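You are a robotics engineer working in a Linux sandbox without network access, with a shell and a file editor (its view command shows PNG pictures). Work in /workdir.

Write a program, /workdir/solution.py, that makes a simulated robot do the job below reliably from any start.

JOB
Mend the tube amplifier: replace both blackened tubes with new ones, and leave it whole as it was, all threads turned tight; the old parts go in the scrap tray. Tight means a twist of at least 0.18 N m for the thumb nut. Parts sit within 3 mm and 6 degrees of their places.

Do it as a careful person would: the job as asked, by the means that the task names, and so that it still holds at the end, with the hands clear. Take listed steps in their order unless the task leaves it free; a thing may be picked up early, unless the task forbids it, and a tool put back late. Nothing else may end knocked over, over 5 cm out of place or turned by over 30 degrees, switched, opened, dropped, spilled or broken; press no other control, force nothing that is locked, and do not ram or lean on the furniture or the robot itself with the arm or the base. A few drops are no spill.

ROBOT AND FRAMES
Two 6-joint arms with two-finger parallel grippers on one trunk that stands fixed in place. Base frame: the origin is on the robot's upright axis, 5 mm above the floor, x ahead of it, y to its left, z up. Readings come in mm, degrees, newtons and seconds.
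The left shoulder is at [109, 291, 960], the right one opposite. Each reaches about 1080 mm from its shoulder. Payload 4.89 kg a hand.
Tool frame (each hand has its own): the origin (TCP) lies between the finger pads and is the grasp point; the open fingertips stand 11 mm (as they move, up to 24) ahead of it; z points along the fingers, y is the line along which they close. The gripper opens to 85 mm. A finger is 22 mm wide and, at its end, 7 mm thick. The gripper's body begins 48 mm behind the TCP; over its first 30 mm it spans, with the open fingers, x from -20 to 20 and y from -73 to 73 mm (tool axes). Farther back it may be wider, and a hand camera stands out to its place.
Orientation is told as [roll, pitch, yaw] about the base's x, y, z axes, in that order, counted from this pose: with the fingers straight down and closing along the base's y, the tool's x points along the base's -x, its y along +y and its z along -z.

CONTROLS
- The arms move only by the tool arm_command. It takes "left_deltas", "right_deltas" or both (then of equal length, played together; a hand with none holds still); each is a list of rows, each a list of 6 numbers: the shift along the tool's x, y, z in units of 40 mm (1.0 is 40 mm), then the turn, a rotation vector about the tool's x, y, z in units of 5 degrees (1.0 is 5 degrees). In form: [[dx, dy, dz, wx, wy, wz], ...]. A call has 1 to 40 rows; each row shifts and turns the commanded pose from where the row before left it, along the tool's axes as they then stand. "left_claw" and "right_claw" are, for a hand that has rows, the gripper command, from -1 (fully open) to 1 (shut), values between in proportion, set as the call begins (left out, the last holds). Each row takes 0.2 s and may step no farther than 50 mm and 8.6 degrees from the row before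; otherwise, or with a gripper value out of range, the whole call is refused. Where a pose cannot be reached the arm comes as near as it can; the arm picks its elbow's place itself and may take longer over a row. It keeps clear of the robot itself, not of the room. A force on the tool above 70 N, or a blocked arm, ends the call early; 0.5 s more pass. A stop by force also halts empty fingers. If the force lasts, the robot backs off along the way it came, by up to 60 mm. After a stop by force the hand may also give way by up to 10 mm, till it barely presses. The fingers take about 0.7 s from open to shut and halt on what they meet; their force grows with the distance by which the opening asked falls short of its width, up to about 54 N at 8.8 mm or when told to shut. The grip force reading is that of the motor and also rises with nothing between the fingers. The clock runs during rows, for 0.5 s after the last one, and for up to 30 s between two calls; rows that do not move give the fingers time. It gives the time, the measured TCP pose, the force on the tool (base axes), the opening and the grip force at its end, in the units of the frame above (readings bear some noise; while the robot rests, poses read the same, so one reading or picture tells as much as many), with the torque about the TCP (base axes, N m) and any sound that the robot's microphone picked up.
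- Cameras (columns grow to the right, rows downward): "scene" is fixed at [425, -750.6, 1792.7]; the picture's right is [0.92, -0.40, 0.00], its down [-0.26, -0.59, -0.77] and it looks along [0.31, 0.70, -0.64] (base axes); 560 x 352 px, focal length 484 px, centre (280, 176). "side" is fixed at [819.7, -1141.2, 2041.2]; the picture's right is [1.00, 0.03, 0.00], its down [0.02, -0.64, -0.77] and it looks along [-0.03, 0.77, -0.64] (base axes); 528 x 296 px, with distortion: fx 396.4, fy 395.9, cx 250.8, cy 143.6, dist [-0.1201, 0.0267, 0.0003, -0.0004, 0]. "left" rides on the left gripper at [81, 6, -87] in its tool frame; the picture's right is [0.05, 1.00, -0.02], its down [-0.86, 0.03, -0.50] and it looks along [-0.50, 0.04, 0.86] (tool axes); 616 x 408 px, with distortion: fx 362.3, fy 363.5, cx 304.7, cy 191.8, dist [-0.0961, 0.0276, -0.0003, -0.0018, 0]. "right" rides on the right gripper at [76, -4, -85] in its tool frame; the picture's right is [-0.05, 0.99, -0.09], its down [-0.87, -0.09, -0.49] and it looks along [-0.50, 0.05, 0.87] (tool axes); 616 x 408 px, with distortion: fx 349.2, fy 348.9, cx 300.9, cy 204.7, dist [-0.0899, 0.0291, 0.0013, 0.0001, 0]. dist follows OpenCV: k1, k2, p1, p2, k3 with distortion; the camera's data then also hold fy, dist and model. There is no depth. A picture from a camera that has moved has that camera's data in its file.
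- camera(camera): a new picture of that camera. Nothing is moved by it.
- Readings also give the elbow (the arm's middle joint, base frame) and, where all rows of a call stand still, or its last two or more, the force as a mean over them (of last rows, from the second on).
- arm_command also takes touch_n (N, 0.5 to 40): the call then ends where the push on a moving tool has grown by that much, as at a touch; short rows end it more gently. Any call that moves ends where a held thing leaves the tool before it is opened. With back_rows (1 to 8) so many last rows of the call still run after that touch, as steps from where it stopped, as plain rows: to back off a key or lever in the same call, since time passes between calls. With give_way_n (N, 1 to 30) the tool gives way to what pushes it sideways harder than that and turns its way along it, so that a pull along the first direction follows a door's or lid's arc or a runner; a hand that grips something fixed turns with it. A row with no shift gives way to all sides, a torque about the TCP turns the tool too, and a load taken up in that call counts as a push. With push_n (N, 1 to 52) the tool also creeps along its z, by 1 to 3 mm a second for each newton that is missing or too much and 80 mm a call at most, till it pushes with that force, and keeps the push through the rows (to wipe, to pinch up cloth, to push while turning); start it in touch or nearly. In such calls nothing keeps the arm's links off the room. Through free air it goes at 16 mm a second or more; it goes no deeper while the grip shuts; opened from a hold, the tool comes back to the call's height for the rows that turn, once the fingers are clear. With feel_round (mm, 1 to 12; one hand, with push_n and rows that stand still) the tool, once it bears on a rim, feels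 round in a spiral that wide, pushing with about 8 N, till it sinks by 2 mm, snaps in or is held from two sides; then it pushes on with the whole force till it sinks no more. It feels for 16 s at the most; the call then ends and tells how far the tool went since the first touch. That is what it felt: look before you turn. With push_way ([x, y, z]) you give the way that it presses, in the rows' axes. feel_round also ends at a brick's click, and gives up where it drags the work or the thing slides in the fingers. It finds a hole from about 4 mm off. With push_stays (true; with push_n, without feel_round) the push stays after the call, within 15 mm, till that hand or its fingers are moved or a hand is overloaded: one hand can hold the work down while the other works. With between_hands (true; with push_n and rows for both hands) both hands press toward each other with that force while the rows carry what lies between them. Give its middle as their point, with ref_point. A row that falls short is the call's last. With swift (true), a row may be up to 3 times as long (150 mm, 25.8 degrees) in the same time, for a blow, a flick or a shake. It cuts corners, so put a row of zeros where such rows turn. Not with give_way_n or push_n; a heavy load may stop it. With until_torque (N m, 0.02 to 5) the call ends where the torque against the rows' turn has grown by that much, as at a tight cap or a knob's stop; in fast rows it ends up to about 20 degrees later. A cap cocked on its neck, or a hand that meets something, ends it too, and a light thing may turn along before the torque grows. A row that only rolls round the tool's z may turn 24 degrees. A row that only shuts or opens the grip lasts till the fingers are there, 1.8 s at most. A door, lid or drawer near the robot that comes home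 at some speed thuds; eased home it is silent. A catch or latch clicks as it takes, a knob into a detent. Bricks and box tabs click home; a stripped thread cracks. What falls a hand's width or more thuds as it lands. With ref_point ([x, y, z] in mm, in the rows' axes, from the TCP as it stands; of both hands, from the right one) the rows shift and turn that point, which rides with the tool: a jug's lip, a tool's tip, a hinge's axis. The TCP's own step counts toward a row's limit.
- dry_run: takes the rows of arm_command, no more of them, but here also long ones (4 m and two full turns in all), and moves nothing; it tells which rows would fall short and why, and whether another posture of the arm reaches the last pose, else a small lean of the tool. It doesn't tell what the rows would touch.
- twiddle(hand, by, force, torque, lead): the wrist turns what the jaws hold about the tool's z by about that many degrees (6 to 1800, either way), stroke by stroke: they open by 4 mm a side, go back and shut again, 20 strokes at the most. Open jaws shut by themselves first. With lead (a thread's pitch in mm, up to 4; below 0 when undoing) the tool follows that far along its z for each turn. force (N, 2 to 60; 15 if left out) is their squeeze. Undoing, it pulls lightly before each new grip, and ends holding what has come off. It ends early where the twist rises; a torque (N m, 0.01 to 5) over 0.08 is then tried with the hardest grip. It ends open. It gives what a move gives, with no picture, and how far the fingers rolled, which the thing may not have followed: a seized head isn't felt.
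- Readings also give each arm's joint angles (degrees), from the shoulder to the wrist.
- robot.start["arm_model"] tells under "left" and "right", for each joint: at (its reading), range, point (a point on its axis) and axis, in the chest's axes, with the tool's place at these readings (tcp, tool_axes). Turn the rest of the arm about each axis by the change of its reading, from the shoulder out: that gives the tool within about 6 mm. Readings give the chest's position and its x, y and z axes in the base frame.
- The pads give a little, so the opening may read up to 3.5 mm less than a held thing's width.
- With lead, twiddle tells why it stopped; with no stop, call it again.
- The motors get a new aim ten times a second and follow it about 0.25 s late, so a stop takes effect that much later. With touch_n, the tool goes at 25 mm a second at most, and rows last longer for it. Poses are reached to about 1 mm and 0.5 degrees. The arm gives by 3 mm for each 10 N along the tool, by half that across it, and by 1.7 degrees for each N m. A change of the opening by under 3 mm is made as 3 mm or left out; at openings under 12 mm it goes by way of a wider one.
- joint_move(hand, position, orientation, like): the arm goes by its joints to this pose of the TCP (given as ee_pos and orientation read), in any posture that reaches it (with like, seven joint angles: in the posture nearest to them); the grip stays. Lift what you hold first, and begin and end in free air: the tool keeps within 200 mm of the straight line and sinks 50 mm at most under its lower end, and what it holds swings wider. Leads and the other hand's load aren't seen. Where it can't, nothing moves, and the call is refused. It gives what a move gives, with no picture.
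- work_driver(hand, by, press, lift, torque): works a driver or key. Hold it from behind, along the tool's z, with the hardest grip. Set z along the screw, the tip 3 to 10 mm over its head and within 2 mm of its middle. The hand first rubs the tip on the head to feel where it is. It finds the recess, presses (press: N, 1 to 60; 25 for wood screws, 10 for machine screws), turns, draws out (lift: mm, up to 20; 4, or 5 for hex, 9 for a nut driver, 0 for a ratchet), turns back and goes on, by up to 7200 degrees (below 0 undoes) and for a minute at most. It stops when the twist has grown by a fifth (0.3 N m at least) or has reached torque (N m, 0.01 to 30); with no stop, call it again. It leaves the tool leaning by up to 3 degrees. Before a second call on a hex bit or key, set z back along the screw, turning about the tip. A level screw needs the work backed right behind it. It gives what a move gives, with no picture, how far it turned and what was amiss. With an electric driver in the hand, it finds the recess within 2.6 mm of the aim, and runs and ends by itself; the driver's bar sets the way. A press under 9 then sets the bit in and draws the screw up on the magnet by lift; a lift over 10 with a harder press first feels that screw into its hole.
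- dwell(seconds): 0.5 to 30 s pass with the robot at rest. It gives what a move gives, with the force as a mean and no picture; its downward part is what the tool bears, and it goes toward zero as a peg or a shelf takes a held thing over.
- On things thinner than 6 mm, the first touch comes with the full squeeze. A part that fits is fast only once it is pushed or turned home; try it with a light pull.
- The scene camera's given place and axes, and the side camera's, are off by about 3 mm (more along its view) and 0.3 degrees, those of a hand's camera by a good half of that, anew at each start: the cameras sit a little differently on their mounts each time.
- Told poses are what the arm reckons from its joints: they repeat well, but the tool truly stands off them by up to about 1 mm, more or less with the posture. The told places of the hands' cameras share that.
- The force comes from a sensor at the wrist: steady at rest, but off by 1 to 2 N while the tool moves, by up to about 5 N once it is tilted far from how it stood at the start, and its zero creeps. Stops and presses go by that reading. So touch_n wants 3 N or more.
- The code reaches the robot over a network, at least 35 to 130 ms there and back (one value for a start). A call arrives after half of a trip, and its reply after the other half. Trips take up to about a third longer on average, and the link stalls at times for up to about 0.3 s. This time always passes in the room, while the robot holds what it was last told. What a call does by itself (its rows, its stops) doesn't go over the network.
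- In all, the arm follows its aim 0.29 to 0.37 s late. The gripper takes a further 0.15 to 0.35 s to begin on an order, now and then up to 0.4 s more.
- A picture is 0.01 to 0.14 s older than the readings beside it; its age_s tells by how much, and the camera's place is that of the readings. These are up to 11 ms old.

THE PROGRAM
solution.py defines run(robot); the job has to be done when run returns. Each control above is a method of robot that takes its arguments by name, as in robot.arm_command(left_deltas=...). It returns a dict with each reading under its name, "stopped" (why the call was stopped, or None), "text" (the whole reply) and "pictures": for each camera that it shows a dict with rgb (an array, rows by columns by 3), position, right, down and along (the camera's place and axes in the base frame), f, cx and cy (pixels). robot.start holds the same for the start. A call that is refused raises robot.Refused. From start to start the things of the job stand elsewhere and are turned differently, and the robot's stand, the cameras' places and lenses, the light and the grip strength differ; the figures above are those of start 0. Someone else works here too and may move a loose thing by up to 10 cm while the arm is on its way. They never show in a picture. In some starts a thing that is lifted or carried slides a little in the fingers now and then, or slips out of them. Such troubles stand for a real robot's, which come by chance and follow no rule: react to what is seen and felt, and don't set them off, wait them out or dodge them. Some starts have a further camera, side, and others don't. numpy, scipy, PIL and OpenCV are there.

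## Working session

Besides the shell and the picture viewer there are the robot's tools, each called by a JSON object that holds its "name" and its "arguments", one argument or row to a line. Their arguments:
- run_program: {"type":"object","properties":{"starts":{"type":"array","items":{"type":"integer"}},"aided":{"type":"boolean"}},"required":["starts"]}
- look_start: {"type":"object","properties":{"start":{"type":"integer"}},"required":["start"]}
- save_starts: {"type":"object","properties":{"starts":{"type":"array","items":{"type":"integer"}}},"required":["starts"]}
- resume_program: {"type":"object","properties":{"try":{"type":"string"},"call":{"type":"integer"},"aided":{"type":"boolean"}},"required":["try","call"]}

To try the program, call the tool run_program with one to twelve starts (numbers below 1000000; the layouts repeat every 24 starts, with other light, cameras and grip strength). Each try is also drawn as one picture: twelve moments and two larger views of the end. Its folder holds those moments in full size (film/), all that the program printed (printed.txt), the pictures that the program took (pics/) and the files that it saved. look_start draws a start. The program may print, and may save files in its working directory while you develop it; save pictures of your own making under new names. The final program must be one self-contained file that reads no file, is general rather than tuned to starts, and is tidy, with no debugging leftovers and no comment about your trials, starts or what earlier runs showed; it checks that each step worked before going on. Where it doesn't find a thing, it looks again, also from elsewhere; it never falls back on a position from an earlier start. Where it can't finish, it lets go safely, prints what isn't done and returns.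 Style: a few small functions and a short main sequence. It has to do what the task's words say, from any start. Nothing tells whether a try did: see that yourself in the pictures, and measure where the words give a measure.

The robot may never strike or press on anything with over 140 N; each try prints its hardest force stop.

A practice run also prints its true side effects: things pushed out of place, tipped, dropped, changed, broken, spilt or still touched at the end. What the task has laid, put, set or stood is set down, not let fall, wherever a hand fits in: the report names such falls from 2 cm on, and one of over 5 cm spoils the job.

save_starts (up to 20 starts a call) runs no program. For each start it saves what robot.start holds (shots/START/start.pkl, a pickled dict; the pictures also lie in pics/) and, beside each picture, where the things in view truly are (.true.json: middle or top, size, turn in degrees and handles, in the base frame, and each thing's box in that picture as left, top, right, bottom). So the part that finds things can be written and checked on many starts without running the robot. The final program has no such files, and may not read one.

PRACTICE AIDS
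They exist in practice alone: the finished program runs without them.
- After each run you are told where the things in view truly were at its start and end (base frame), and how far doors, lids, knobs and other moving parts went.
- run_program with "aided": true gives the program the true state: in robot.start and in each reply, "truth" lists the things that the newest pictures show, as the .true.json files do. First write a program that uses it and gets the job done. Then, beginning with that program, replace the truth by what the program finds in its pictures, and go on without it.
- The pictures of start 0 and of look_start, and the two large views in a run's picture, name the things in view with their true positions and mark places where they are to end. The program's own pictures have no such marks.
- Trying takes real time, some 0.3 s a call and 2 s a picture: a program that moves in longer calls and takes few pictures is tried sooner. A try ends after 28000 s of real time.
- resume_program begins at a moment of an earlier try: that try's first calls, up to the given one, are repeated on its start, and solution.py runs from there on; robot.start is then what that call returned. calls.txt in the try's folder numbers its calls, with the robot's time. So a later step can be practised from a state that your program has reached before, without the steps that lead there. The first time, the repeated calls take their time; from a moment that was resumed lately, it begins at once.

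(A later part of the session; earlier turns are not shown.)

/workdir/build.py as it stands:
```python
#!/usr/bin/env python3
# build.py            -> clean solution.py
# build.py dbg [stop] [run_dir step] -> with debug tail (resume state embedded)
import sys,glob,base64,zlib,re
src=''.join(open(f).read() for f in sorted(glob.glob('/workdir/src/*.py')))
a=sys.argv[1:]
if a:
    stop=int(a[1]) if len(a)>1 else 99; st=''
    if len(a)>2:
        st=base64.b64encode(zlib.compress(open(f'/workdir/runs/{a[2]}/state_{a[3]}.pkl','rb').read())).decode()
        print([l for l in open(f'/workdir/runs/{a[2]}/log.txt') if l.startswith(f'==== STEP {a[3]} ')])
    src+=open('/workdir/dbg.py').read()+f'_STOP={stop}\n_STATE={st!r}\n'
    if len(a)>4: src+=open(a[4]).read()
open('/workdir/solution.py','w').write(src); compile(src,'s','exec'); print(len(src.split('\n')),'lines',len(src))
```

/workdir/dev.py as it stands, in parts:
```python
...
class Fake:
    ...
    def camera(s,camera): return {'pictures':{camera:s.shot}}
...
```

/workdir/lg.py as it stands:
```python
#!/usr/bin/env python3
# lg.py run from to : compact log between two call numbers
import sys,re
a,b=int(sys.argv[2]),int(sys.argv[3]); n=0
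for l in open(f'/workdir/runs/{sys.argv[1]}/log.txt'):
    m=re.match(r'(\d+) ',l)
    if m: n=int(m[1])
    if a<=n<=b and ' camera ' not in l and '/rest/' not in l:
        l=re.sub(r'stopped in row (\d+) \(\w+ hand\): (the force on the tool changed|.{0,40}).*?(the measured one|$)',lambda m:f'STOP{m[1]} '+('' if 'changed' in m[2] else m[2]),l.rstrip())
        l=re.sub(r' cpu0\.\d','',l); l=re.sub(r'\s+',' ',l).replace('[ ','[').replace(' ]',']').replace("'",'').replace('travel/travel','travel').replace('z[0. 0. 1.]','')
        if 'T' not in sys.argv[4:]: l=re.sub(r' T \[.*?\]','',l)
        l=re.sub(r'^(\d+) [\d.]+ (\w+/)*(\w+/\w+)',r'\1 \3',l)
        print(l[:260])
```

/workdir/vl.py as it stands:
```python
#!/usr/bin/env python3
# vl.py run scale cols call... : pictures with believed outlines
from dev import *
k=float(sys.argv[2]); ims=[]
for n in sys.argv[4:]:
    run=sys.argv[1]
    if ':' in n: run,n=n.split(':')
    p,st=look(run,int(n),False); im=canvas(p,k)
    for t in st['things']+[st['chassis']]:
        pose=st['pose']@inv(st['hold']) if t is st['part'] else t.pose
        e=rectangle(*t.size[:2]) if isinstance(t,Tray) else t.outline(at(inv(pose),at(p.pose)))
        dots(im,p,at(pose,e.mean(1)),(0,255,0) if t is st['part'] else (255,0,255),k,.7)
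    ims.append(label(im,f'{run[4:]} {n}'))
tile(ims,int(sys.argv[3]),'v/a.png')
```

```bash
cd /workdir && ./lg.py 020_start2 238 270 ; ./lg.py 020_start2 399 420
```

```text
239 travel/call l 15 W85.0 -> [845.1 93.7 987.6] [0.2 -0.1 31.4] F [0.6 -0.2 -0.1] w 85.3 g 0.1
 refit chassis 0.89 [854.4 85.6 794.4] y-23.4 
 refit chassis 0.93 [854.8 85.2 794.5] y-23.4 
 measure_chassis [854.6 85.3 794.3] y-23.4  cpu1.6
 plan new tube ()
 plan new tube -9.5 right slant 55 take [32. -33.2 93.6] put [-21.2 28.5 -51.] at [662.7 -340.1 760.3] y-113.4 z[0.4 0.92 0.]
242 travel/call r 22 W35.7 -> [1031.9 -140.4 842.4] [35. 29.6 -72.4] F [-1.1 -0.1 0.1] w 35.7 g 0.0
 refit new tube 0.70 [1065.1 -71.3 756.] y87.4 z[-0.06 -1. 0.07]
 plan new tube ()
 plan new tube -9.4 right slant 55 take [31.8 -28.2 93.8] put [-21.2 28.5 -51.] at [662.7 -340.1 760.3] y-113.4 z[0.4 0.92 0.]
244 travel/call r 3 W35.7 -> [1050.3 -123.7 815.1] [33.9 26.1 -74.9] F [-1.1 -0.5 0.2] w 35.7 g 0.2
245 lower/call r 19 {touch_n: 4} -> [1050.5 -124.1 770.4] [33.5 25.5 -75.] F [-1.7 0.4 3.2] w 35.7 g 0.0
246 move/call r 2 -> [1050.1 -123.3 778.4] [33.5 26. -75.1] F [-0.9 -0.3 0.1] w 35.7 g 0.0
247 move/call r 2 -> [1050.1 -123.1 780.3] [34.1 25.6 -74.8] F [-0.8 -0.5 -0.5] w 35.7 g 0.0
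248 move/call r 2 -> [1050.5 -124. 780.5] [33.5 26. -74.5] F [-1.1 0.5 0.2] w 35.7 g 0.1
249 grip/call r 1 W20.7 -> [1050.5 -124.1 780.4] [33.5 26. -74.6] F [-0.9 0.3 -0.1] w 20.9 g 0.0
## Trying anew, as the fingers have missed the new tube
250 grip/call r 1 W24.9 -> [1050.5 -124.1 780.4] [33.5 26. -74.6] F [-0.9 0.3 0.3] w 24.9 g 0.0
251 move/call r 4 -> [1050.5 -123.4 825.2] [33.5 26. -74.6] F [-0.9 0.4 -0.2] w 24.9 g 0.1
253 travel/call l 18 W85.0 -> [864. 108.3 987.8] [-0.1 0. -78.2] F [0.4 -0.3 -0.2] w 85.3 g 0.0
255 travel/call l 15 W85.0 -> [845.9 94.2 988.] [0. -0.1 31.6] F [0.3 -0.5 -0.4] w 85.3 g 0.1
 refit chassis 0.91 [854.5 85.8 794.4] y-23.4 
 refit chassis 0.93 [854.6 85.4 794.4] y-23.4 
 measure_chassis [854.5 85.5 794.3] y-23.4  cpu1.6
 plan new tube ()
 plan new tube -9.4 right slant 55 take [31.8 -28.2 93.8] put [-21.2 28.6 -51.] at [662.7 -340.1 760.3] y-113.4 z[0.4 0.92 0.]
258 travel/call r 22 W35.7 -> [1034.7 -141.7 845.] [33.6 25.7 -75.] F [-1.8 0. 0.5] w 35.7 g 0.0
 refit new tube 0.67 [1068.1 -70.4 754.2] y87.3 z[-0.06 -0.99 0.09]
 plan new tube ()
 plan new tube -9.4 right slant 55 take [31.3 -27.2 93.2] put [-21.2 28.6 -51.] at [662.7 -340.1 760.3] y-113.4 z[0.4 0.92 0.]
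260 travel/call r 3 W35.7 -> [1054. -122.8 815.] [33.1 25. -74.7] F [-0.8 -0.4 -0.2] w 35.7 g 0.2
261 lower/call r 20 {touch_n: 4} -> [1054.5 -122.9 770.3] [33.1 24.5 -75.3] F [-1.4 -0.2 1.1] w 35.7 g 0.0 STOP20 
262 move/call r 2 -> [1053.3 -122.3 772.1] [33.1 24.5 -74.8] F [-1.2 -0.6 -0.5] w 35.7 g 0.1
263 grip/call r 1 W20.7 -> [1053.2 -122.3 772.3] [33.1 24.5 -74.8] F [-1. -0.6 -0.4] w 26.7 g 19.9
264 move/call r 5 -> [1054. -122. 812.3] [33.1 24.5 -74.8] F [-1.1 0.2 -0.6] w 26.7 g 19.7
 take part in tool [34.5 4. 45.1] y-0.1 z[-0.82 -0. -0.57]
265 travel/call r 31 -> [687.2 -292.3 817.4] [0.1 34.4 66.9] F [0.9 -1.7 -0.7] w 26.7 g 18.8
 check_hold True 0.84 part in tool [34.7 4.8 50.5] y0.5 z[-0.84 -0.09 -0.54]
267 move/call r 2 -> [684.9 -287.6 822.8] [0. 32.8 71.7] F [0.9 -1.7 -0.7] w 26.7 g 19.9
268 lower/call r 26 {touch_n: 4} -> [685.1 -288.1 775.] [0.4 32.4 72.4] F [0.6 -0.9 0.6] w 26.7 g 19.6 STOP19 
269 grip/call r 1 W34.7 -> [685.1 -288.2 775.] [0.4 32.4 72.4] F [0.5 -0.9 0.4] w 34.8 g 0.0
270 move/call r 4 -> [684.8 -288.2 815.2] [0.4 32.4 72.4] F [0.3 -1.6 -0.7] w 34.8 g 0.0
 refit chassis 0.72 [853.1 83.7 794.3] y-23.8 
 refit chassis 0.96 [854.2 85.2 794.5] y-23.7 
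 measure_chassis [854. 85.2 794.4] y-23.7  cpu1.9
 plan thumb nut -4.9 left slant 0 take [-0. 0. 4.5] put [0. -0. -13.6] at [877.3 138.2 907.3] y66.3 
400 travel/call l 10 W36.2 -> [915.7 344. 845.7] [-0.3 0.3 8.4] F [0.5 -0.4 -1.] w 36.8 g 0.0
 refit thumb nut 0.46 [915.9 344. 747.9] y-111.5 z[-0. 0. -1.]
 refit thumb nut 0.90 [914.8 343.6 760.1] y64.5 z[0. -0. 1.]
 plan thumb nut -4.9 left slant 0 take [-0. 0. 0.6] put [0. -0. -13.6] at [877.3 138.2 907.3] y66.3 
402 travel/call l 3 W36.2 -> [914.7 343.4 808.3] [-0.2 -0.1 4.2] F [0.7 0. -0.5] w 36.8 g 0.2
403 lower/call l 19 {touch_n: 4} -> [915.1 344.1 768.9] [0.2 0.1 4.7] F [0.9 0.3 0.3] w 36.8 g 0.1 STOP16 
404 move/call l 2 -> [914. 343.7 770.9] [0.3 0.1 4.7] F [1.1 0.1 -0.9] w 36.8 g 0.0
405 move/call l 2 -> [915.3 343.2 771.9] [-0.2 -0.1 4.2] F [0.7 0. -0.6] w 36.8 g 0.0
406 move/call l 2 -> [914.9 344.2 770.9] [-0.2 -0.1 4.7] F [0.8 -0.2 -0.9] w 36.8 g 0.1
407 grip/call l 1 W17.2 -> [914.9 344.2 770.9] [-0.2 -0.1 4.7] F [0.9 0.1 -0.9] w 17.7 g 0.1
## Trying anew, as the fingers have missed the thumb nut
408 grip/call l 1 W21.7 -> [914.9 344.2 770.9] [-0.2 -0.1 4.7] F [1. -0.4 -0.7] w 21.5 g 0.0
409 move/call l 5 -> [914.8 344.2 816.] [-0.2 -0.1 4.7] F [1.3 0.2 -0.9] w 21.5 g 0.1
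410 travel/call l 13 W85.0 -> [862.1 104.9 987.1] [0. 0.1 -78.6] F [0.9 0.5 -1.] w 85.3 g 0.0
412 travel/call l 15 W85.0 -> [845.2 94.8 987.1] [0. 0.1 31.1] F [0.8 0.4 -0.9] w 85.3 g 0.1
 refit chassis 0.71 [853.2 83.5 794.4] y-23.7 
 refit chassis 0.95 [854.1 85.1 794.5] y-23.7 
 measure_chassis [854. 85.1 794.4] y-23.7  cpu1.8
 plan thumb nut -4.9 left slant 0 take [-0. 0. 0.6] put [0. -0. -13.6] at [877.3 138.1 907.3] y66.3 
414 travel/call l 10 W36.2 -> [915.1 343.7 848.9] [-0.1 0. 4.4] F [1.1 0. -0.8] w 36.0 g 0.0
 refit thumb nut 0.00 [905.5 348.5 748.] y-115.5 z[-0. 0. -1.]
 refit thumb nut 0.01 [903.9 347.7 760.1] y68.5 z[0. -0. 1.]
416 travel/call l 5 W85.0 -> [880.2 365.8 954.8] [0.2 -0.1 -23.8] F [0.9 0.1 -0.8] w 85.3 g 0.0
 spot thumb nut 0.98 [861.9 361.8 754.3] y64.5 z[-0.02 0.01 1.] cpu2.3
 plan thumb nut -5.0 left slant 0 take [1.3 -0.7 -31.2] put [0. -0. -13.6] at [877.3 138.1 907.3] y66.3 
418 travel/call l 5 W36.2 -> [859.8 362.2 842.7] [0. -1.2 -25.3] F [0.5 0. -0.5] w 36.5 g 0.0
 refit thumb nut 0.47 [864. 361.3 742.1] y-115.5 z[0.02 -0.01 -1.]
 refit thumb nut 0.90 [863. 361.8 754.8] y66.5 z[-0.02 0.01 1.]
 plan thumb nut -4.9 left slant 0 take [1.3 -0.7 -29.1] put [0. -0. -13.6] at [877.3 138.1 907.3] y66.3 
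420 travel/call l 3 W36.2 -> [862.6 361.8 802.9] [0. -1.2 -23.7] F [0.8 0.1 -0.4] w 36.5 g 0.1
```

```bash
cd /workdir
cat > x1.py <<'E'
def run(robot):
    def go(angle, n=1, claw=None, still=2, **k):
        c = {} if claw is None else dict(left_claw=claw)
        r = robot.arm_command(left_deltas=[[0, 0, angle / 360 / 40, 0, 0, angle / 5]] * n + [[0] * 6] * still, **c, **k)
        return r
    def s(r): return '%.0f:%.2f/%.1f' % (r['left_orientation'][2], r['left_wrist_torque'][2], r['left_width'])
    _print(s(go(-20, 5)))
    r = go(0, claw=1); _print(s(r), r['left_grip_force'])
    _print('undo', *[s(go(-2)) for i in range(12)])
    _print('do', *[s(go(2)) for i in range(45)])
    _print('undo', *[s(go(-2)) for i in range(25)])
    r = go(2, 38, until_torque=0.24); _print(s(r), r['stopped'])
    _print(s(go(0)), s(go(0)))
    _print(s(go(0, claw=0.2)), s(go(0)), s(go(0, claw=1)))
    r = go(1, 38, until_torque=0.24); _print(s(r), r['stopped'])
    _print('undo', *[s(go(-2)) for i in range(20)])
E
./build.py dbg && cat x1.py >> solution.py
```

```text
1427 lines 69112
```

{"name": "resume_program", "arguments": {
  "try": "020_start13",
  "call": 22,
  "aided": true
}}

```text
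start 13: the program ran to its end; ended at 231 s after 111 calls; force stops 0; side effects: wj thumb is still touched; wj thumb was turned back after it was tightened; picture: runs/021_start13/film.png
truly, at the start (base frame, mm): tube cage middle [509.0, 738.0, 840.0], turned -45.0 degrees; red-based tube middle [580.0, 632.0, 755.0], turned 159.0 degrees; red-based tube middle [741.0, 718.0, 747.0], turned -99.0 degrees; thumb nut middle [469.0, 779.0, 896.0], turned 120.0 degrees; thumb nut middle [550.0, 697.0, 896.0], turned -45.0 degrees; blackened tube middle [492.0, 756.0, 832.0], turned -45.0 degrees; blackened tube middle [527.0, 720.0, 832.0], turned -45.0 degrees; scrap tray top [614.0, 511.0, 745.0], turned -125.0 degrees; amplifier chassis middle [479.0, 761.0, 821.0], turned -45.0 degrees; scrap tray middle [614.0, 511.0, 757.0], turned -125.0 degrees
truly, at the end (base frame, mm): tube cage middle [509.0, 738.0, 840.0], turned -45.0 degrees; red-based tube middle [580.0, 633.0, 755.0], turned 159.0 degrees; red-based tube middle [741.0, 718.0, 747.0], turned -99.0 degrees; thumb nut middle [469.0, 779.0, 896.0], turned 29.0 degrees; thumb nut middle [550.0, 697.0, 896.0], turned -45.0 degrees; blackened tube middle [492.0, 756.0, 832.0], turned -45.0 degrees; blackened tube middle [527.0, 720.0, 832.0], turned -45.0 degrees; scrap tray top [614.0, 511.0, 745.0], turned -125.0 degrees; amplifier chassis middle [479.0, 760.0, 821.0], turned -45.0 degrees; repair board middle [453.0, 753.0, 743.0], turned -50.0 degrees; scrap tray middle [614.0, 511.0, 757.0], turned -125.0 degrees; amplifier leaflet middle [771.0, 1041.0, 865.0], turned -49.0 degrees
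167:-0.01/36.4
167:0.00/24.8 78.4
undo 169:-0.02/24.8 171:-0.01/24.8 173:-0.01/24.8 174:-0.02/24.8 177:-0.03/24.8 179:-0.03/24.8 -179:-0.04/24.8 -177:-0.03/24.8 -175:-0.01/24.8 -173:-0.04/24.8 -171:-0.04/24.8 -169:-0.03/24.8
do -171:0.02/24.8 -173:0.00/24.8 -175:0.01/24.8 -177:-0.01/24.8 -179:0.00/24.8 179:0.00/24.8 177:0.00/24.8 175:0.00/24.8 173:0.00/24.8 171:0.01/24.8 169:0.00/24.8 167:0.00/24.8 165:0.01/24.8 163:-0.03/24.8 161:0.01/24.8 159:0.01/24.8 157:0.02/24.8 155:0.02/24.8 153:0.01/24.8 151:0.00/24.8 149:0.01/24.8 147:0.00/24.8 145:0.02/24.8 143:0.01/24.8 141:0.02/24.8 139:0.03/24.8 137:0.01/24.8 135:0.01/24.8 133:0.03/24.8 131:0.01/24.8 129:0.02/24.8 127:0.01/24.8 125:0.01/24.8 123:0.01/24.8 121:0.01/24.8 119:0.02/24.8 117:0.00/24.8 115:0.01/24.8 113:0.01/24.8 111:0.02/24.8 109:0.02/24.8 107:0.01/24.8 105:0.03/24.8 103:0.01/24.8 101:0.00/24.8
undo 103:-0.02/24.8 104:-0.01/24.8 107:-0.02/24.8 109:-0.02/24.8 111:-0.01/24.8 113:-0.02/24.8 115:-0.02/24.8 117:-0.02/24.8 119:0.03/24.8 121:-0.01/24.8 123:-0.03/24.8 125:-0.03/24.8 127:-0.02/24.8 129:-0.02/24.8 131:-0.03/24.8 133:-0.01/24.8 135:-0.02/24.8 137:-0.01/24.8 139:-0.01/24.8 141:-0.02/24.8 143:-0.03/24.8 145:-0.02/24.8 147:-0.03/24.8 149:-0.02/24.8 151:-0.02/24.8
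75:0.00/24.8 None
75:0.00/24.8 75:0.00/24.8
75:0.00/34.3 75:-0.01/34.3 75:-0.01/24.8
37:0.02/24.8 None
undo 39:-0.02/24.8 41:-0.01/24.8 43:-0.03/24.8 45:-0.02/24.8 47:-0.02/24.8 49:-0.01/24.8 51:-0.01/24.8 53:-0.02/24.8 55:-0.02/24.8 57:-0.01/24.8 59:-0.01/24.8 61:-0.03/24.8 63:-0.02/24.8 64:-0.03/24.8 67:-0.02/24.8 69:-0.02/24.8 71:-0.02/24.8 72:-0.02/24.8 75:-0.02/24.8 77:-0.01/24.8
```

```bash
cd /workdir
cat > x1.py <<'E'
def run(robot):
    def go(angle, n=1, claw=None, still=2, **k):
        c = {} if claw is None else dict(left_claw=claw)
        r = robot.arm_command(left_deltas=[[0, 0, angle / 360 / 40, 0, 0, angle / 5]] * n + [[0] * 6] * still, **c, **k)
        return r
    def s(r): return '%.0f:%.2f/%.1f' % (r['left_orientation'][2], r['left_wrist_torque'][2], r['left_width'])
    def nut():
        t = robot.camera(camera='left')['truth']
        return [(x.get('turn'), x.get('middle')) if isinstance(x, dict) and 'turn' in x else x for x in t if 'thumb' in str(x)[:60]][:2]
    go(-20, 8); go(0, claw=1)
    r = go(8, 38, until_torque=0.07); _print(s(r), r['stopped'])
    go(0, claw=0.2); _print(str(nut())[:300]); go(-20, 6); go(0, claw=1)
    _print('do', *[s(go(2)) for i in range(40)])
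    _print(s(go(0, claw=0.2)), str(nut())[:300], s(go(0, claw=1)))
    _print('undo', *[s(go(-2)) for i in range(25)])
    r = go(2, 38, until_torque=0.24); _print(s(r), r['stopped'])
    _print(s(go(0)), s(go(0)))
    _print(s(go(0, claw=0.2)), str(nut())[:300], s(go(0)), s(go(0, claw=1)))
    r = go(1, 38, until_torque=0.24); _print(s(r), r['stopped'])
    _print(s(go(0, claw=0.2)), str(nut())[:300])
E
./build.py dbg && cat x1.py >> solution.py
```

```text
1427 lines 69112
```

{"name": "resume_program", "arguments": {
  "try": "020_start13",
  "call": 22,
  "aided": true
}}

```text
start 13: the program ran to its end; ended at 186 s after 85 calls; force stops 0; side effects: the hand isn't clear of wj retainer; picture: runs/022_start13/film.png
truly, at the start (base frame, mm): tube cage middle [509.0, 738.0, 840.0], turned -45.0 degrees; red-based tube middle [580.0, 632.0, 755.0], turned 159.0 degrees; red-based tube middle [741.0, 718.0, 747.0], turned -99.0 degrees; thumb nut middle [469.0, 779.0, 896.0], turned 120.0 degrees; thumb nut middle [550.0, 697.0, 896.0], turned -45.0 degrees; blackened tube middle [492.0, 756.0, 832.0], turned -45.0 degrees; blackened tube middle [527.0, 720.0, 832.0], turned -45.0 degrees; scrap tray top [614.0, 511.0, 745.0], turned -125.0 degrees; amplifier chassis middle [479.0, 761.0, 821.0], turned -45.0 degrees; scrap tray middle [614.0, 511.0, 757.0], turned -125.0 degrees
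truly, at the end (base frame, mm): tube cage middle [509.0, 738.0, 840.0], turned -45.0 degrees; red-based tube middle [580.0, 633.0, 755.0], turned 159.0 degrees; red-based tube middle [741.0, 718.0, 747.0], turned -99.0 degrees; thumb nut middle [469.0, 779.0, 896.0], turned -59.0 degrees; thumb nut middle [550.0, 697.0, 896.0], turned -45.0 degrees; blackened tube middle [492.0, 756.0, 832.0], turned -45.0 degrees; blackened tube middle [527.0, 720.0, 832.0], turned -45.0 degrees; scrap tray top [614.0, 511.0, 745.0], turned -125.0 degrees; amplifier chassis middle [479.0, 760.0, 821.0], turned -45.0 degrees; repair board middle [453.0, 753.0, 743.0], turned -50.0 degrees; scrap tray middle [614.0, 511.0, 757.0], turned -125.0 degrees; amplifier leaflet middle [771.0, 1041.0, 865.0], turned -49.0 degrees
torque grew by the amount asked; the commanded pose is now the measured one
[{'name': 'thumb nut', 'centre': [469.0, 779.0, 896.0], 'size': [25.0, 25.0, 12.0], 'yaw': -42.0, 'tilt': 0, 'foot_top_z': [890.0, 902.0]}, {'name': 'thumb nut', 'centre': [550.0, 697.0, 896.0], 'size': [25.0, 25.0, 12.0], 'yaw': -45.0, 'tilt': 0, 'foot_top_z': [890.0, 902.0]}]
do -175:-0.05/24.8 -177:0.11/24.8 -179:0.01/24.8 179:0.15/24.8 177:0.08/24.8 175:0.14/24.8 173:0.24/24.8 171:0.28/24.8 169:0.15/24.8 167:0.15/24.8 165:0.13/24.8 163:0.26/24.8 162:0.25/24.8 159:0.18/24.8 157:0.21/24.8 155:0.22/24.8 153:0.31/24.8 151:0.30/24.8 150:0.25/24.8 148:0.44/24.8 146:0.44/25.2 144:0.40/25.2 142:0.46/25.2 140:0.45/25.2 138:0.35/25.2 136:0.47/24.8 134:0.35/24.8 132:0.39/24.8 130:0.44/24.8 128:0.46/24.8 126:0.47/24.8 123:0.37/24.8 122:0.33/24.8 119:0.32/24.5 118:0.20/24.5 115:0.23/24.0 113:0.14/24.0 111:0.15/23.6 109:0.18/23.1 108:0.62/23.1
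107:0.00/34.0 [{'name': 'thumb nut', 'centre': [469.0, 779.0, 896.0], 'size': [25.0, 25.0, 12.0], 'yaw': -95.0, 'tilt': 0, 'foot_top_z': [890.0, 902.0]}, {'name': 'thumb nut', 'centre': [550.0, 697.0, 896.0], 'size': [25.0, 25.0, 12.0], 'yaw': -45.0, 'tilt': 0, 'foot_top_z': [890.0, 902.0]}] 107:0.01/23.1
undo 108:-0.50/23.1 110:-0.44/23.1 112:-0.40/23.1 114:-0.32/23.1 116:-0.36/23.1 118:-0.42/23.1 120:-0.28/23.1 122:-0.35/23.1 124:-0.34/23.1 126:-0.31/23.1 128:-0.27/23.1 130:-0.27/23.1 132:-0.17/23.1 134:-0.22/23.1 136:-0.16/23.1 138:-0.28/23.1 140:-0.14/23.1 143:-0.10/23.1 144:-0.17/23.1 147:-0.14/23.1 148:-0.16/23.1 151:-0.09/23.1 152:0.04/23.1 154:0.04/23.1 157:0.05/23.1
144:-0.18/23.1 stopped in row 8 (left hand): the torque grew by the amount asked; the commanded pose is now the measured one
144:-0.09/23.1 144:0.00/23.1
144:0.00/33.7 [{'name': 'thumb nut', 'centre': [469.0, 779.0, 896.0], 'size': [25.0, 25.0, 12.0], 'yaw': -58.0, 'tilt': 0, 'foot_top_z': [890.0, 902.0]}, {'name': 'thumb nut', 'centre': [550.0, 697.0, 896.0], 'size': [25.0, 25.0, 12.0], 'yaw': -45.0, 'tilt': 0, 'foot_top_z': [890.0, 902.0]}] 144:0.00/33.7 144:0.00/23.1
144:-0.20/23.1 stopped in row 3 (left hand): the torque grew by the amount asked; the commanded pose is now the measured one
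144:-0.01/34.0 [{'name': 'thumb nut', 'centre': [469.0, 779.0, 896.0], 'size': [25.0, 25.0, 12.0], 'yaw': -59.0, 'tilt': 0, 'foot_top_z': [890.0, 902.0]}, {'name': 'thumb nut', 'centre': [550.0, 697.0, 896.0], 'size': [25.0, 25.0, 12.0], 'yaw': -45.0, 'tilt': 0, 'foot_top_z': [890.0, 902.0]}]
```

```bash
cd /workdir
cat > x1.py <<'E'
def run(robot):
    def go(angle, n=1, claw=None, still=2, **k):
        c = {} if claw is None else dict(left_claw=claw)
        r = robot.arm_command(left_deltas=[[0, 0, angle / 360 / 40, 0, 0, angle / 5]] * n + [[0] * 6] * still, **c, **k)
        return r
    def s(r): return '%.0f:%.2f/%.1f%s' % (r['left_orientation'][2], r['left_wrist_torque'][2], r['left_width'], r.get('heard') or '')
    def nut():
        t = robot.camera(camera='left')['truth']
        return [x['yaw'] for x in t if 'thumb' in x['name']][:1]
    go(-20, 8); go(0, claw=1)
    r = go(8, 38, until_torque=0.07); _print(s(r))
    go(0, claw=0.2); _print(nut()); go(-20, 8); go(0, claw=1)
    _print('do6', *[s(go(3, still=6)) for i in range(14)], nut())
    r = go(0, still=5); _print([l for l in r['text'].split('\n') if 'left' in l and ('force' in l or 'torque' in l)])
    _print('undo', *[s(go(-3, still=0)) for i in range(14)], nut())
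    _print('do0', *[s(go(3, still=0)) for i in range(16)], nut())
    for k in range(4): _print('do0', *[s(go(5, still=0)) for i in range(12)], nut())
    go(0, claw=0.2)
E
./build.py dbg && cat x1.py >> solution.py
```

```text
1427 lines 69112
```

{"name": "resume_program", "arguments": {
  "try": "020_start13",
  "call": 22,
  "aided": true
}}

```text
start 13: the program ran to its end; ended at 192 s after 108 calls; force stops 0; side effects: the hand isn't clear of wj retainer; picture: runs/023_start13/film.png
truly, at the start (base frame, mm): tube cage middle [509.0, 738.0, 840.0], turned -45.0 degrees; red-based tube middle [580.0, 632.0, 755.0], turned 159.0 degrees; red-based tube middle [741.0, 718.0, 747.0], turned -99.0 degrees; thumb nut middle [469.0, 779.0, 896.0], turned 120.0 degrees; thumb nut middle [550.0, 697.0, 896.0], turned -45.0 degrees; blackened tube middle [492.0, 756.0, 832.0], turned -45.0 degrees; blackened tube middle [527.0, 720.0, 832.0], turned -45.0 degrees; scrap tray top [614.0, 511.0, 745.0], turned -125.0 degrees; amplifier chassis middle [479.0, 761.0, 821.0], turned -45.0 degrees; scrap tray middle [614.0, 511.0, 757.0], turned -125.0 degrees
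truly, at the end (base frame, mm): tube cage middle [509.0, 738.0, 840.0], turned -46.0 degrees; red-based tube middle [580.0, 633.0, 755.0], turned 159.0 degrees; red-based tube middle [741.0, 718.0, 747.0], turned -99.0 degrees; thumb nut middle [469.0, 779.0, 896.0], turned -159.0 degrees; thumb nut middle [549.0, 696.0, 896.0], turned -46.0 degrees; blackened tube middle [492.0, 756.0, 832.0], turned -46.0 degrees; blackened tube middle [527.0, 720.0, 832.0], turned -46.0 degrees; scrap tray top [613.0, 511.0, 745.0], turned -125.0 degrees; amplifier chassis middle [479.0, 760.0, 821.0], turned -46.0 degrees; repair board middle [453.0, 753.0, 743.0], turned -50.0 degrees; scrap tray middle [613.0, 511.0, 757.0], turned -125.0 degrees; amplifier leaflet middle [771.0, 1041.0, 865.0], turned -49.0 degrees
66:-0.08/23.6
[-42.0]
do6 -136:0.02/24.8 -139:-0.15/24.8 -142:-0.18/24.8 -145:-0.19/24.8 -148:0.28/24.8 -151:0.03/24.8 -154:-0.21/24.8 -157:0.16/24.8 -160:0.08/24.8 -163:-0.13/24.8 -166:-0.18/24.8 -169:0.27/24.8 -172:0.25/24.8 -175:-0.13/24.5 [-74.0]
['left_wrist_force: [-1.0, -1.9, -0.4]', 'left_mean force: [0.07, -0.38, -0.21]', 'left_wrist_torque: [-0.54, -0.2, -0.19]', 'left_grip_force: 78.8']
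undo -173:-0.45/24.5 -170:-0.41/24.5 -167:-0.24/24.5 -164:-0.34/24.5 -161:-0.19/24.5 -157:-0.11/24.5 -154:-0.16/24.5 -151:0.02/24.5 -148:-0.07/24.5 -145:-0.03/24.5 -142:0.00/24.0 -139:-0.04/24.0 -136:0.01/24.0 -133:-0.03/24.0 [-28.0]
do0 -136:-0.01/24.0 -139:0.03/24.0 -142:0.01/24.0 -145:0.07/24.0 -148:0.10/24.0 -151:-0.01/24.0 -154:0.11/24.0 -157:0.00/24.0 -160:0.14/23.6 -163:0.08/23.6 -166:0.18/23.1 -168:0.08/23.1 -172:0.35/23.1 -174:0.42/23.1 -177:0.38/23.1 180:0.31/23.1 [-68.0]
do0 175:0.40/23.1 170:0.46/23.1 165:0.57/23.1 160:0.72/23.1 155:0.84/23.1 150:0.93/23.1 146:0.99/23.1 141:1.06/23.6 136:0.91/23.6 131:1.09/23.6 126:1.34/23.6 121:1.04/23.6 [-123.0]
do0 116:1.47/24.0 111:1.23/24.5 106:1.22/24.5 101:1.04/24.8 96:0.91/24.8 90:0.78/24.8 85:0.62/24.8 80:0.49/24.5 74:0.28/24.0 70:0.53/23.1 66:1.03/23.1 61:1.51/24.0 [-136.0]
do0 56:1.17/24.5 51:1.00/24.5 46:1.05/24.8 41:0.80/24.8 35:0.75/24.8 30:0.65/24.8 25:0.46/24.5 19:0.17/23.6 15:0.67/23.1 11:1.21/23.6 6:1.28/24.0 1:1.15/24.5 [-147.0]
do0 -4:0.95/24.8 -9:1.08/24.8 -15:0.95/25.2 -20:0.78/24.8 -25:0.61/24.8 -30:0.47/24.5 -36:0.19/23.6 -40:0.70/23.1 -44:1.26/23.6 -49:1.27/24.0 -54:1.23/24.5 -59:1.20/24.8 [-159.0]
```

```bash
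cd /workdir
./lg.py 020_start13 623 662 | cut -c1-170 | grep -v "move/call l 2"; echo; ./lg.py 020_start13 884 956 | cut -c1-170| grep -v "move/call l 2\|W33.1\|spin/call l 14"
```

```text
623 travel/call l 5 W85.0 -> [514.3 662.4 1095.1] [-0.2 0.1 42.6] F [0.2 -0.8 0.2] w 85.2 g 0.1
 spot thumb nut 0.93 [543.3 688.7 910.8] y-108.4 z[0.01 0.01 1.] cpu2.1
625 travel/call l 8 W85.0 -> [488.1 743.5 980.2] [0.4 0. -12.] F [-0.2 -1.3 0.7] w 85.2 g 0.1
627 travel/call l 15 W85.0 -> [502.1 729.2 980.3] [-0.2 0.1 97.9] F [0.6 -0.6 0.4] w 85.2 g 0.1
 refit chassis 0.86 [506. 733.4 789.9] y42.6 
 refit chassis 0.89 [507.4 734.4 789.8] y42.6 
 measure_chassis [506.4 733.6 790.] y42.7  cpu2.0
 plan thumb nut -6.9 left slant 0 take [-0.9 -0.1 28.3] put [0. 0. 89.6] at [545.5 691.2 902.3] y42.7 
629 travel/call l 5 W36.1 -> [543.4 687.8 999.] [0.6 1.1 71.4] F [0. -0.7 -0.3] w 36.4 g 0.0
 refit thumb nut 0.59 [545.1 689.2 898.9] y71.4 z[-0.01 -0.01 -1.]
 refit thumb nut 0.87 [544.7 688. 910.6] y-102.6 z[0.01 0.01 1.]
 plan thumb nut -6.9 left slant 0 take [-0.8 -0.2 34.4] put [0. 0. 89.6] at [545.5 691.2 902.3] y42.7 
631 travel/call l 3 W36.1 -> [544.4 688.1 959.5] [0.7 0.7 77.4] F [0.3 -1.5 0.7] w 36.4 g 0.0
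632 lower/call l 20 {touch_n: 4} -> [545.3 688.3 912.6] [0.1 0.6 77.3] F [0.1 -1.1 2.5] w 36.4 g 0.3
636 grip/call l 1 W17.1 -> [544.8 687.9 926.3] [0.1 0.8 77.3] F [-1.3 -2.6 7.2] w 16.3 g 0.1
## Trying anew, as the fingers have missed the thumb nut
637 grip/call l 1 W20.3 -> [544.8 688.1 926.4] [0.2 0.9 77.3] F [-0.1 -1.4 0.3] w 20.4 g 0.0
638 move/call l 5 -> [544.5 688. 969.] [0.2 0.9 77.3] F [0.5 -0.8 0.6] w 20.4 g 0.1
639 travel/call l 13 W85.0 -> [488.7 742.4 980.2] [0. 0. -12.2] F [0.3 -1.1 0.5] w 85.2 g 0.0
641 travel/call l 15 W85.0 -> [501.1 729.5 980.5] [0.3 -0.1 97.7] F [0.4 -0.9 0.8] w 85.2 g 0.1
 refit chassis 0.82 [506.2 733.2 790.2] y42.6  cpu1.0
 refit chassis 0.89 [507.2 734.3 790.] y42.6  cpu1.1
 measure_chassis [506.3 733.4 790.2] y42.6  cpu2.4
 plan thumb nut -7.1 left slant 0 take [-0.8 -0.2 -85.7] put [0. -0. -0.5] at [545.4 691. 902.6] y132.6 
643 travel/call l 19 W36.1 -> [545.3 688.1 998.4] [-0.7 0. -42.6] F [-0.4 -0.8 0.7] w 36.0 g 0.1
 refit thumb nut 0.66 [543.6 692.6 898.5] y77.3 z[-0.01 -0.01 -1.]
 refit thumb nut 0.90 [542.7 693.5 910.1] y-96.7 z[0.01 0.01 1.]
 plan thumb nut -7.2 left slant 0 take [-0.8 -0.3 -80.3] put [0. -0. -0.5] at [545.4 691. 902.6] y132.6 
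645 travel/call l 3 W36.1 -> [543. 693.7 958.6] [-1.1 -0.3 -36.5] F [0. -0.9 0.5] w 36.0 g 0.0
646 lower/call l 20 {touch_n: 4} -> [542.8 693.3 912.9] [-1. -0.3 -36.5] F [-0.8 -0.7 3.4] w 36.0 g 0.7
649 grip/call l 1 W17.1 -> [542.9 693.7 923.5] [-0.6 -0.3 -36.5] F [-0.5 -1.1 0.8] w 24.8 g 74.5
650 grip/call l 1 W33.1 -> [543.1 693.1 923.4] [-1.1 -0.2 -36.5] F [-0.1 -1.2 0.7] w 33.7 g 0.1
651 spin/call l 4 -> [543. 693.3 923.5] [0. -1. -116.5] F [-0.3 -0.7 0.7] w 33.7 g 0.1
652 grip/call l 1 W19.1 -> [543.6 692.9 926.3] [0. -1.2 -116.7] F [-0.3 -1.7 6.4] w 17.7 g 0.3
653 spin/call l 14 -> [542.9 692.1 927.] [0.7 -0.7 -156.4] F [-1.1 -5.5 6.1] w 18.0 g 0.9
654 move/call l 9 {touch_n: 5} -> [542.6 693.4 930.1] [0.6 -0.6 -156.5] F [-0.1 -1.1 0.7] w 17.7 g 0.1
655 move/call l 8 {touch_n: 9} -> [543.4 693.5 961.2] [0.6 -0.6 -156.5] F [0.1 -1. 0.] w 17.7 g 0.0
 take part in tool [0.1 -0.1 13.4] y90.2 z[-0. 0. -1.]
656 travel/call l 22 -> [545.2 691.5 946.1] [0.4 0.1 42.7] F [-0.1 -0.5 1.1] w 17.7 g 0.1
 check_hold False 0.27 part in tool [0.1 -0.1 13.4] y90.2 z[-0. 0. -1.]
## Trying anew, as the thumb nut is not seen in the fingers
658 grip/call l 1 W31.1 -> [545.2 691.5 946.] [0.3 0.1 42.8] F [0.2 -0.6 0.9] w 30.8 g 0.1
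659 move/call l 4 -> [545.3 691.5 985.8] [0.3 0.1 42.8] F [0.6 -0.8 -0.1] w 30.8 g 0.2
660 move/call l 3 -> [545.2 691.4 1021.] [0.3 0.1 42.8] F [0.6 -0.4 1.1] w 30.8 g 0.0
661 travel/call l 5 W85.0 -> [514.8 662.8 1124.8] [0. 0. 42.8] F [0. -0.9 0.8] w 85.2 g 0.1
 spot thumb nut 0.94 [545.5 690.3 905.6] y147.6 z[-0. 0. 1.] cpu2.1

884 travel/call l 8 W85.0 -> [437.8 745.7 1094.8] [0.2 -0.1 42.5] F [0.6 0.1 0.6] w 85.2 g 0.1
 spot thumb nut 0.92 [465.5 772.6 909.9] y121.5 z[0.01 0.02 1.] cpu2.3
886 travel/call l 8 W85.0 -> [487.7 741.4 980.5] [-0.2 0.4 -12.6] F [0.4 0. 0.2] w 85.2 g 0.0
888 travel/call l 15 W85.0 -> [501.7 728.5 981.] [-0.1 0. 97.4] F [0.5 -0.1 0.8] w 85.2 g 0.0
 refit chassis 0.86 [506.2 732.3 790.1] y42.3 
 refit chassis 0.96 [507.1 733.1 789.9] y42.4  cpu1.0
 measure_chassis [506.6 732.7 789.9] y42.4  cpu2.3
 plan thumb nut -6.6 left slant 0 take [-1.2 -0.1 6.] put [0. -0. -13.] at [467.7 775.3 902.3] y132.4 
890 travel/call l 6 W36.1 -> [465.9 773.4 998.1] [0.1 1.1 61.4] F [0.6 -0.5 0.7] w 36.4 g 0.1
 refit thumb nut 0.64 [467.1 773.5 897.7] y-58.5 z[-0.01 -0.02 -1.]
 refit thumb nut 0.93 [466.5 772.5 909.3] y121.5 z[0.01 0.02 1.]
 plan thumb nut -6.6 left slant 0 take [-1.2 -0.1 6.1] put [0. -0. -13.] at [467.7 775.3 902.3] y132.4 
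892 travel/call l 3 W36.1 -> [467.1 772.2 957.6] [0.2 1.2 61.5] F [0.7 0.3 1.] w 36.4 g 0.0
893 lower/call l 19 {touch_n: 4} -> [466. 771.5 912.6] [-0.2 1. 61.5] F [0.1 -1.2 4.2] w 36.4 g 0.3
897 grip/call l 1 W17.1 -> [466.6 773.8 922.8] [-0.1 1.5 61.5] F [0.9 -0.8 0.8] w 24.8 g 77.0
899 spin/call l 8 -> [466.6 772.9 922.6] [-0.3 -1.2 -104.6] F [1. -0.4 0.5] w 33.2 g 0.0
900 grip/call l 1 W19.1 -> [467. 772.8 923.] [-0.1 -1.2 -104.6] F [4.8 -0.4 0.4] w 23.6 g 37.0
902 move/call l 9 {touch_n: 5} -> [465.7 774.1 923.9] [0.3 -1. -144.3] F [0.1 0.4 0.9] w 23.1 g 35.9 STOP6 
905 grip/call l 1 W19.1 -> [467. 772.9 923.5] [-0.3 -1.1 -104.9] F [4.1 -0.4 0.8] w 24.0 g 37.9
907 move/call l 9 {touch_n: 5} -> [466.1 774.5 924.4] [0.4 -0.9 -144.9] F [2.8 3.6 0.6] w 23.1 g 34.8 STOP6 
910 grip/call l 1 W19.1 -> [466.9 773. 925.] [0.1 -1.3 -104.3] F [4.9 -0.8 0.8] w 23.6 g 37.6
912 move/call l 9 {touch_n: 5} -> [465.8 774.2 926.3] [0.7 -1.2 -144.3] F [0.2 0.2 1.1] w 23.1 g 35.0 STOP6 
915 grip/call l 1 W19.1 -> [465.6 773. 928.9] [0. -1.3 -104.6] F [0.7 -0.1 1.6] w 17.7 g 0.6 STOP1 the held thing left the tool; the comman
## Trying anew, as STOP1 the held thing left the tool; the comman
916 grip/call l 1 W31.1 -> [465.6 773. 928.9] [0. -1.3 -104.6] F [0.5 -0.2 0.7] w 30.8 g 0.0
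917 move/call l 4 -> [465.6 773.4 968.8] [0. -1.3 -104.6] F [0.9 -0.2 0.6] w 30.8 g 0.1
918 move/call l 3 -> [465.9 773.6 1003.4] [0. -1.3 -104.6] F [0.4 0.1 0.8] w 30.8 g 0.0
919 travel/call l 20 W85.0 -> [434.1 745.5 1108.2] [-0.1 0. 42.3] F [0.7 -0.6 0.6] w 85.2 g 0.1
 spot thumb nut 0.95 [465.6 772.4 911.8] y105.4 z[0. 0.01 1.] cpu2.2
921 travel/call l 8 W85.0 -> [488.3 741.7 980.7] [0.3 0.1 -12.4] F [0.3 -0.3 0.7] w 85.2 g 0.0
923 travel/call l 15 W85.0 -> [501.7 728. 981.1] [0. -0.1 97.3] F [0.5 0.5 1.3] w 85.2 g 0.1
 refit chassis 0.86 [506. 731.9 790.1] y42.3 
 refit chassis 0.96 [507. 732.9 789.9] y42.4  cpu1.0
 measure_chassis [506.3 732.2 789.9] y42.4  cpu2.2
 plan thumb nut -6.8 left slant 0 take [-0.5 -0.1 -70.1] put [0. 0. 77.] at [467.4 774.8 902.3] y42.4 
925 travel/call l 15 W36.1 -> [465.8 772.4 1000.6] [-0.5 0.1 -14.4] F [0.5 0. 0.1] w 36.0 g 0.1
 refit thumb nut 0.57 [465.9 775. 899.8] y-74.7 z[-0. -0.01 -1.]
 refit thumb nut 0.91 [464.5 775.4 911.4] y99.3 z[0. 0.01 1.]
 plan thumb nut -6.8 left slant 0 take [-0.5 -0. -76.4] put [0. 0. 77.] at [467.4 774.8 902.3] y42.4 
927 travel/call l 3 W36.1 -> [464. 774.7 959.9] [-0.5 0.1 -20.8] F [0.6 0.3 0.7] w 36.0 g 0.0
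928 lower/call l 20 {touch_n: 4} -> [464.4 776.4 913.] [-0.5 0.1 -20.8] F [-0.2 -0.2 0.5] w 36.0 g 0.0
932 grip/call l 1 W17.1 -> [464.4 776.5 925.1] [-0.5 0.2 -20.8] F [0.9 3.9 0.9] w 24.5 g 77.1
934 spin/call l 4 -> [464.3 775.3 925.3] [0. -0.4 -104.3] F [0.7 -0.8 0.5] w 32.8 g 0.1
935 grip/call l 1 W19.1 -> [467.1 773.9 925.5] [0.4 -0.5 -104.5] F [8.7 -3.9 0.9] w 23.1 g 37.6
937 move/call l 9 {touch_n: 5} -> [466.3 774.5 925.9] [0.4 0. -144.4] F [4.2 0.3 1.2] w 23.1 g 37.7 STOP5 
940 grip/call l 1 W19.1 -> [467. 774.6 926.6] [0.3 -0.5 -104.] F [9.5 -4.2 0.8] w 23.6 g 38.0
942 move/call l 9 {touch_n: 5} -> [466.5 774.7 927.3] [0.1 0.1 -144.3] F [3.6 -0.3 0.7] w 23.1 g 36.7 STOP6 
945 grip/call l 1 W19.1 -> [466.6 774.5 927.9] [0.5 -0.6 -104.1] F [8.6 -3.8 0.4] w 23.1 g 36.4
## Trying anew, as STOP3 the held thing left the tool; the comman
947 grip/call l 1 W31.1 -> [463.8 775.8 929.6] [0.2 -0.5 -74.6] F [0.6 -0.5 0.6] w 31.6 g 0.3
948 move/call l 4 -> [463.9 775.8 969.9] [0.2 -0.5 -74.6] F [1. -0.6 0.3] w 31.6 g 0.1
949 move/call l 3 -> [464.1 776. 1004.9] [0.2 -0.5 -74.6] F [0.8 -0.6 0.3] w 31.6 g 0.0
950 travel/call l 16 W85.0 -> [432.2 746.3 1109.8] [0. -0.2 42.7] F [0.9 -0.6 -0.1] w 84.8 g 0.0
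 spot thumb nut 0.98 [481.6 817.8 801.5] y-44.0 z[-0.69 0.72 0.03] cpu2.3
952 travel/call l 8 W85.0 -> [487.4 739.9 980.5] [-0.2 0.2 -12.8] F [0.7 0.2 0.9] w 84.8 g 0.2
954 travel/call l 15 W85.0 -> [501.5 728.4 981.] [0. 0.1 97.5] F [0.7 0.5 0.5] w 84.8 g 0.1
 refit chassis 0.73 [505.6 732. 790.] y42.3 
 refit chassis 0.83 [506.7 732.9 790.] y42.4 
 measure_chassis [505.9 732.2 790.] y42.4  cpu2.0
 plan thumb nut ()
 plan thumb nut ()
## Trying anew, as neither hand can get at the thumb nut
956 grip/call l 1 W85.0 -> [501.5 728.3 981.] [0. 0.1 97.4] F [1. 0.5 0.5] w 84.8 g 0.1
```

```bash
cd /workdir && for r in 019_start0 019_start5 020_start2 020_start14 020_start4 020_start13; do grep -A1 "fasten/lower" runs/$r/log.txt | grep -v enter | grep "fasten/lower\|push_n" | sed -E 's/ +/ /g; s/.*-> \[([^]]*)\].* F (\[[^]]*\]).*/\1/' | paste - - | sed "s/^/$r /"; done
```

```text
019_start0 860.7 199.4 930.9	860.8 199.9 929.8
019_start0 827.2 314.8 929.7	827.1 315.9 928.4
019_start5 760.8 183.7 938.5	760.7 184.3 937.7
019_start5 758.7 305.2 939.2	759. 306.3 938.2
020_start2 831.7 31.8 926. 	831.6 32.7 923.9
020_start2 876.8 138.5 926.2	876.3 138.1 925.1
020_start14 811.9 276.8 948.4	813. 277.8 941.7
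020_start14 844.6 395. 943.9	844.7 395.2 942.4
020_start4 884.9 108.9 941.2	886. 109. 934.6
020_start4 853.7 230.5 940.4	854.1 229.1 934.6
020_start13 548.4 695.6 925.1	548.3 696.7 919.4
020_start13 546.2 694.5 925.6	546.5 694.3 925.6
020_start13 545.9 692.5 920.5	545.7 692.7 919.6
020_start13 543.6 690.6 928. 	544. 691.4 928.2
020_start13 546.3 692. 920.5	545.7 692.4 919.6
020_start13 545.3 691.2 920.1	545.1 691.4 919.1
020_start13 544.5 690.8 926.9	546.1 691.8 922.2
020_start13 467.9 775.6 920.6	467.5 775.8 919.5
```

```bash
cd /workdir && python vl.py 020_start13 1 2 951 920 020_start2:417 020_start2:243
```

```text
(no output)
```

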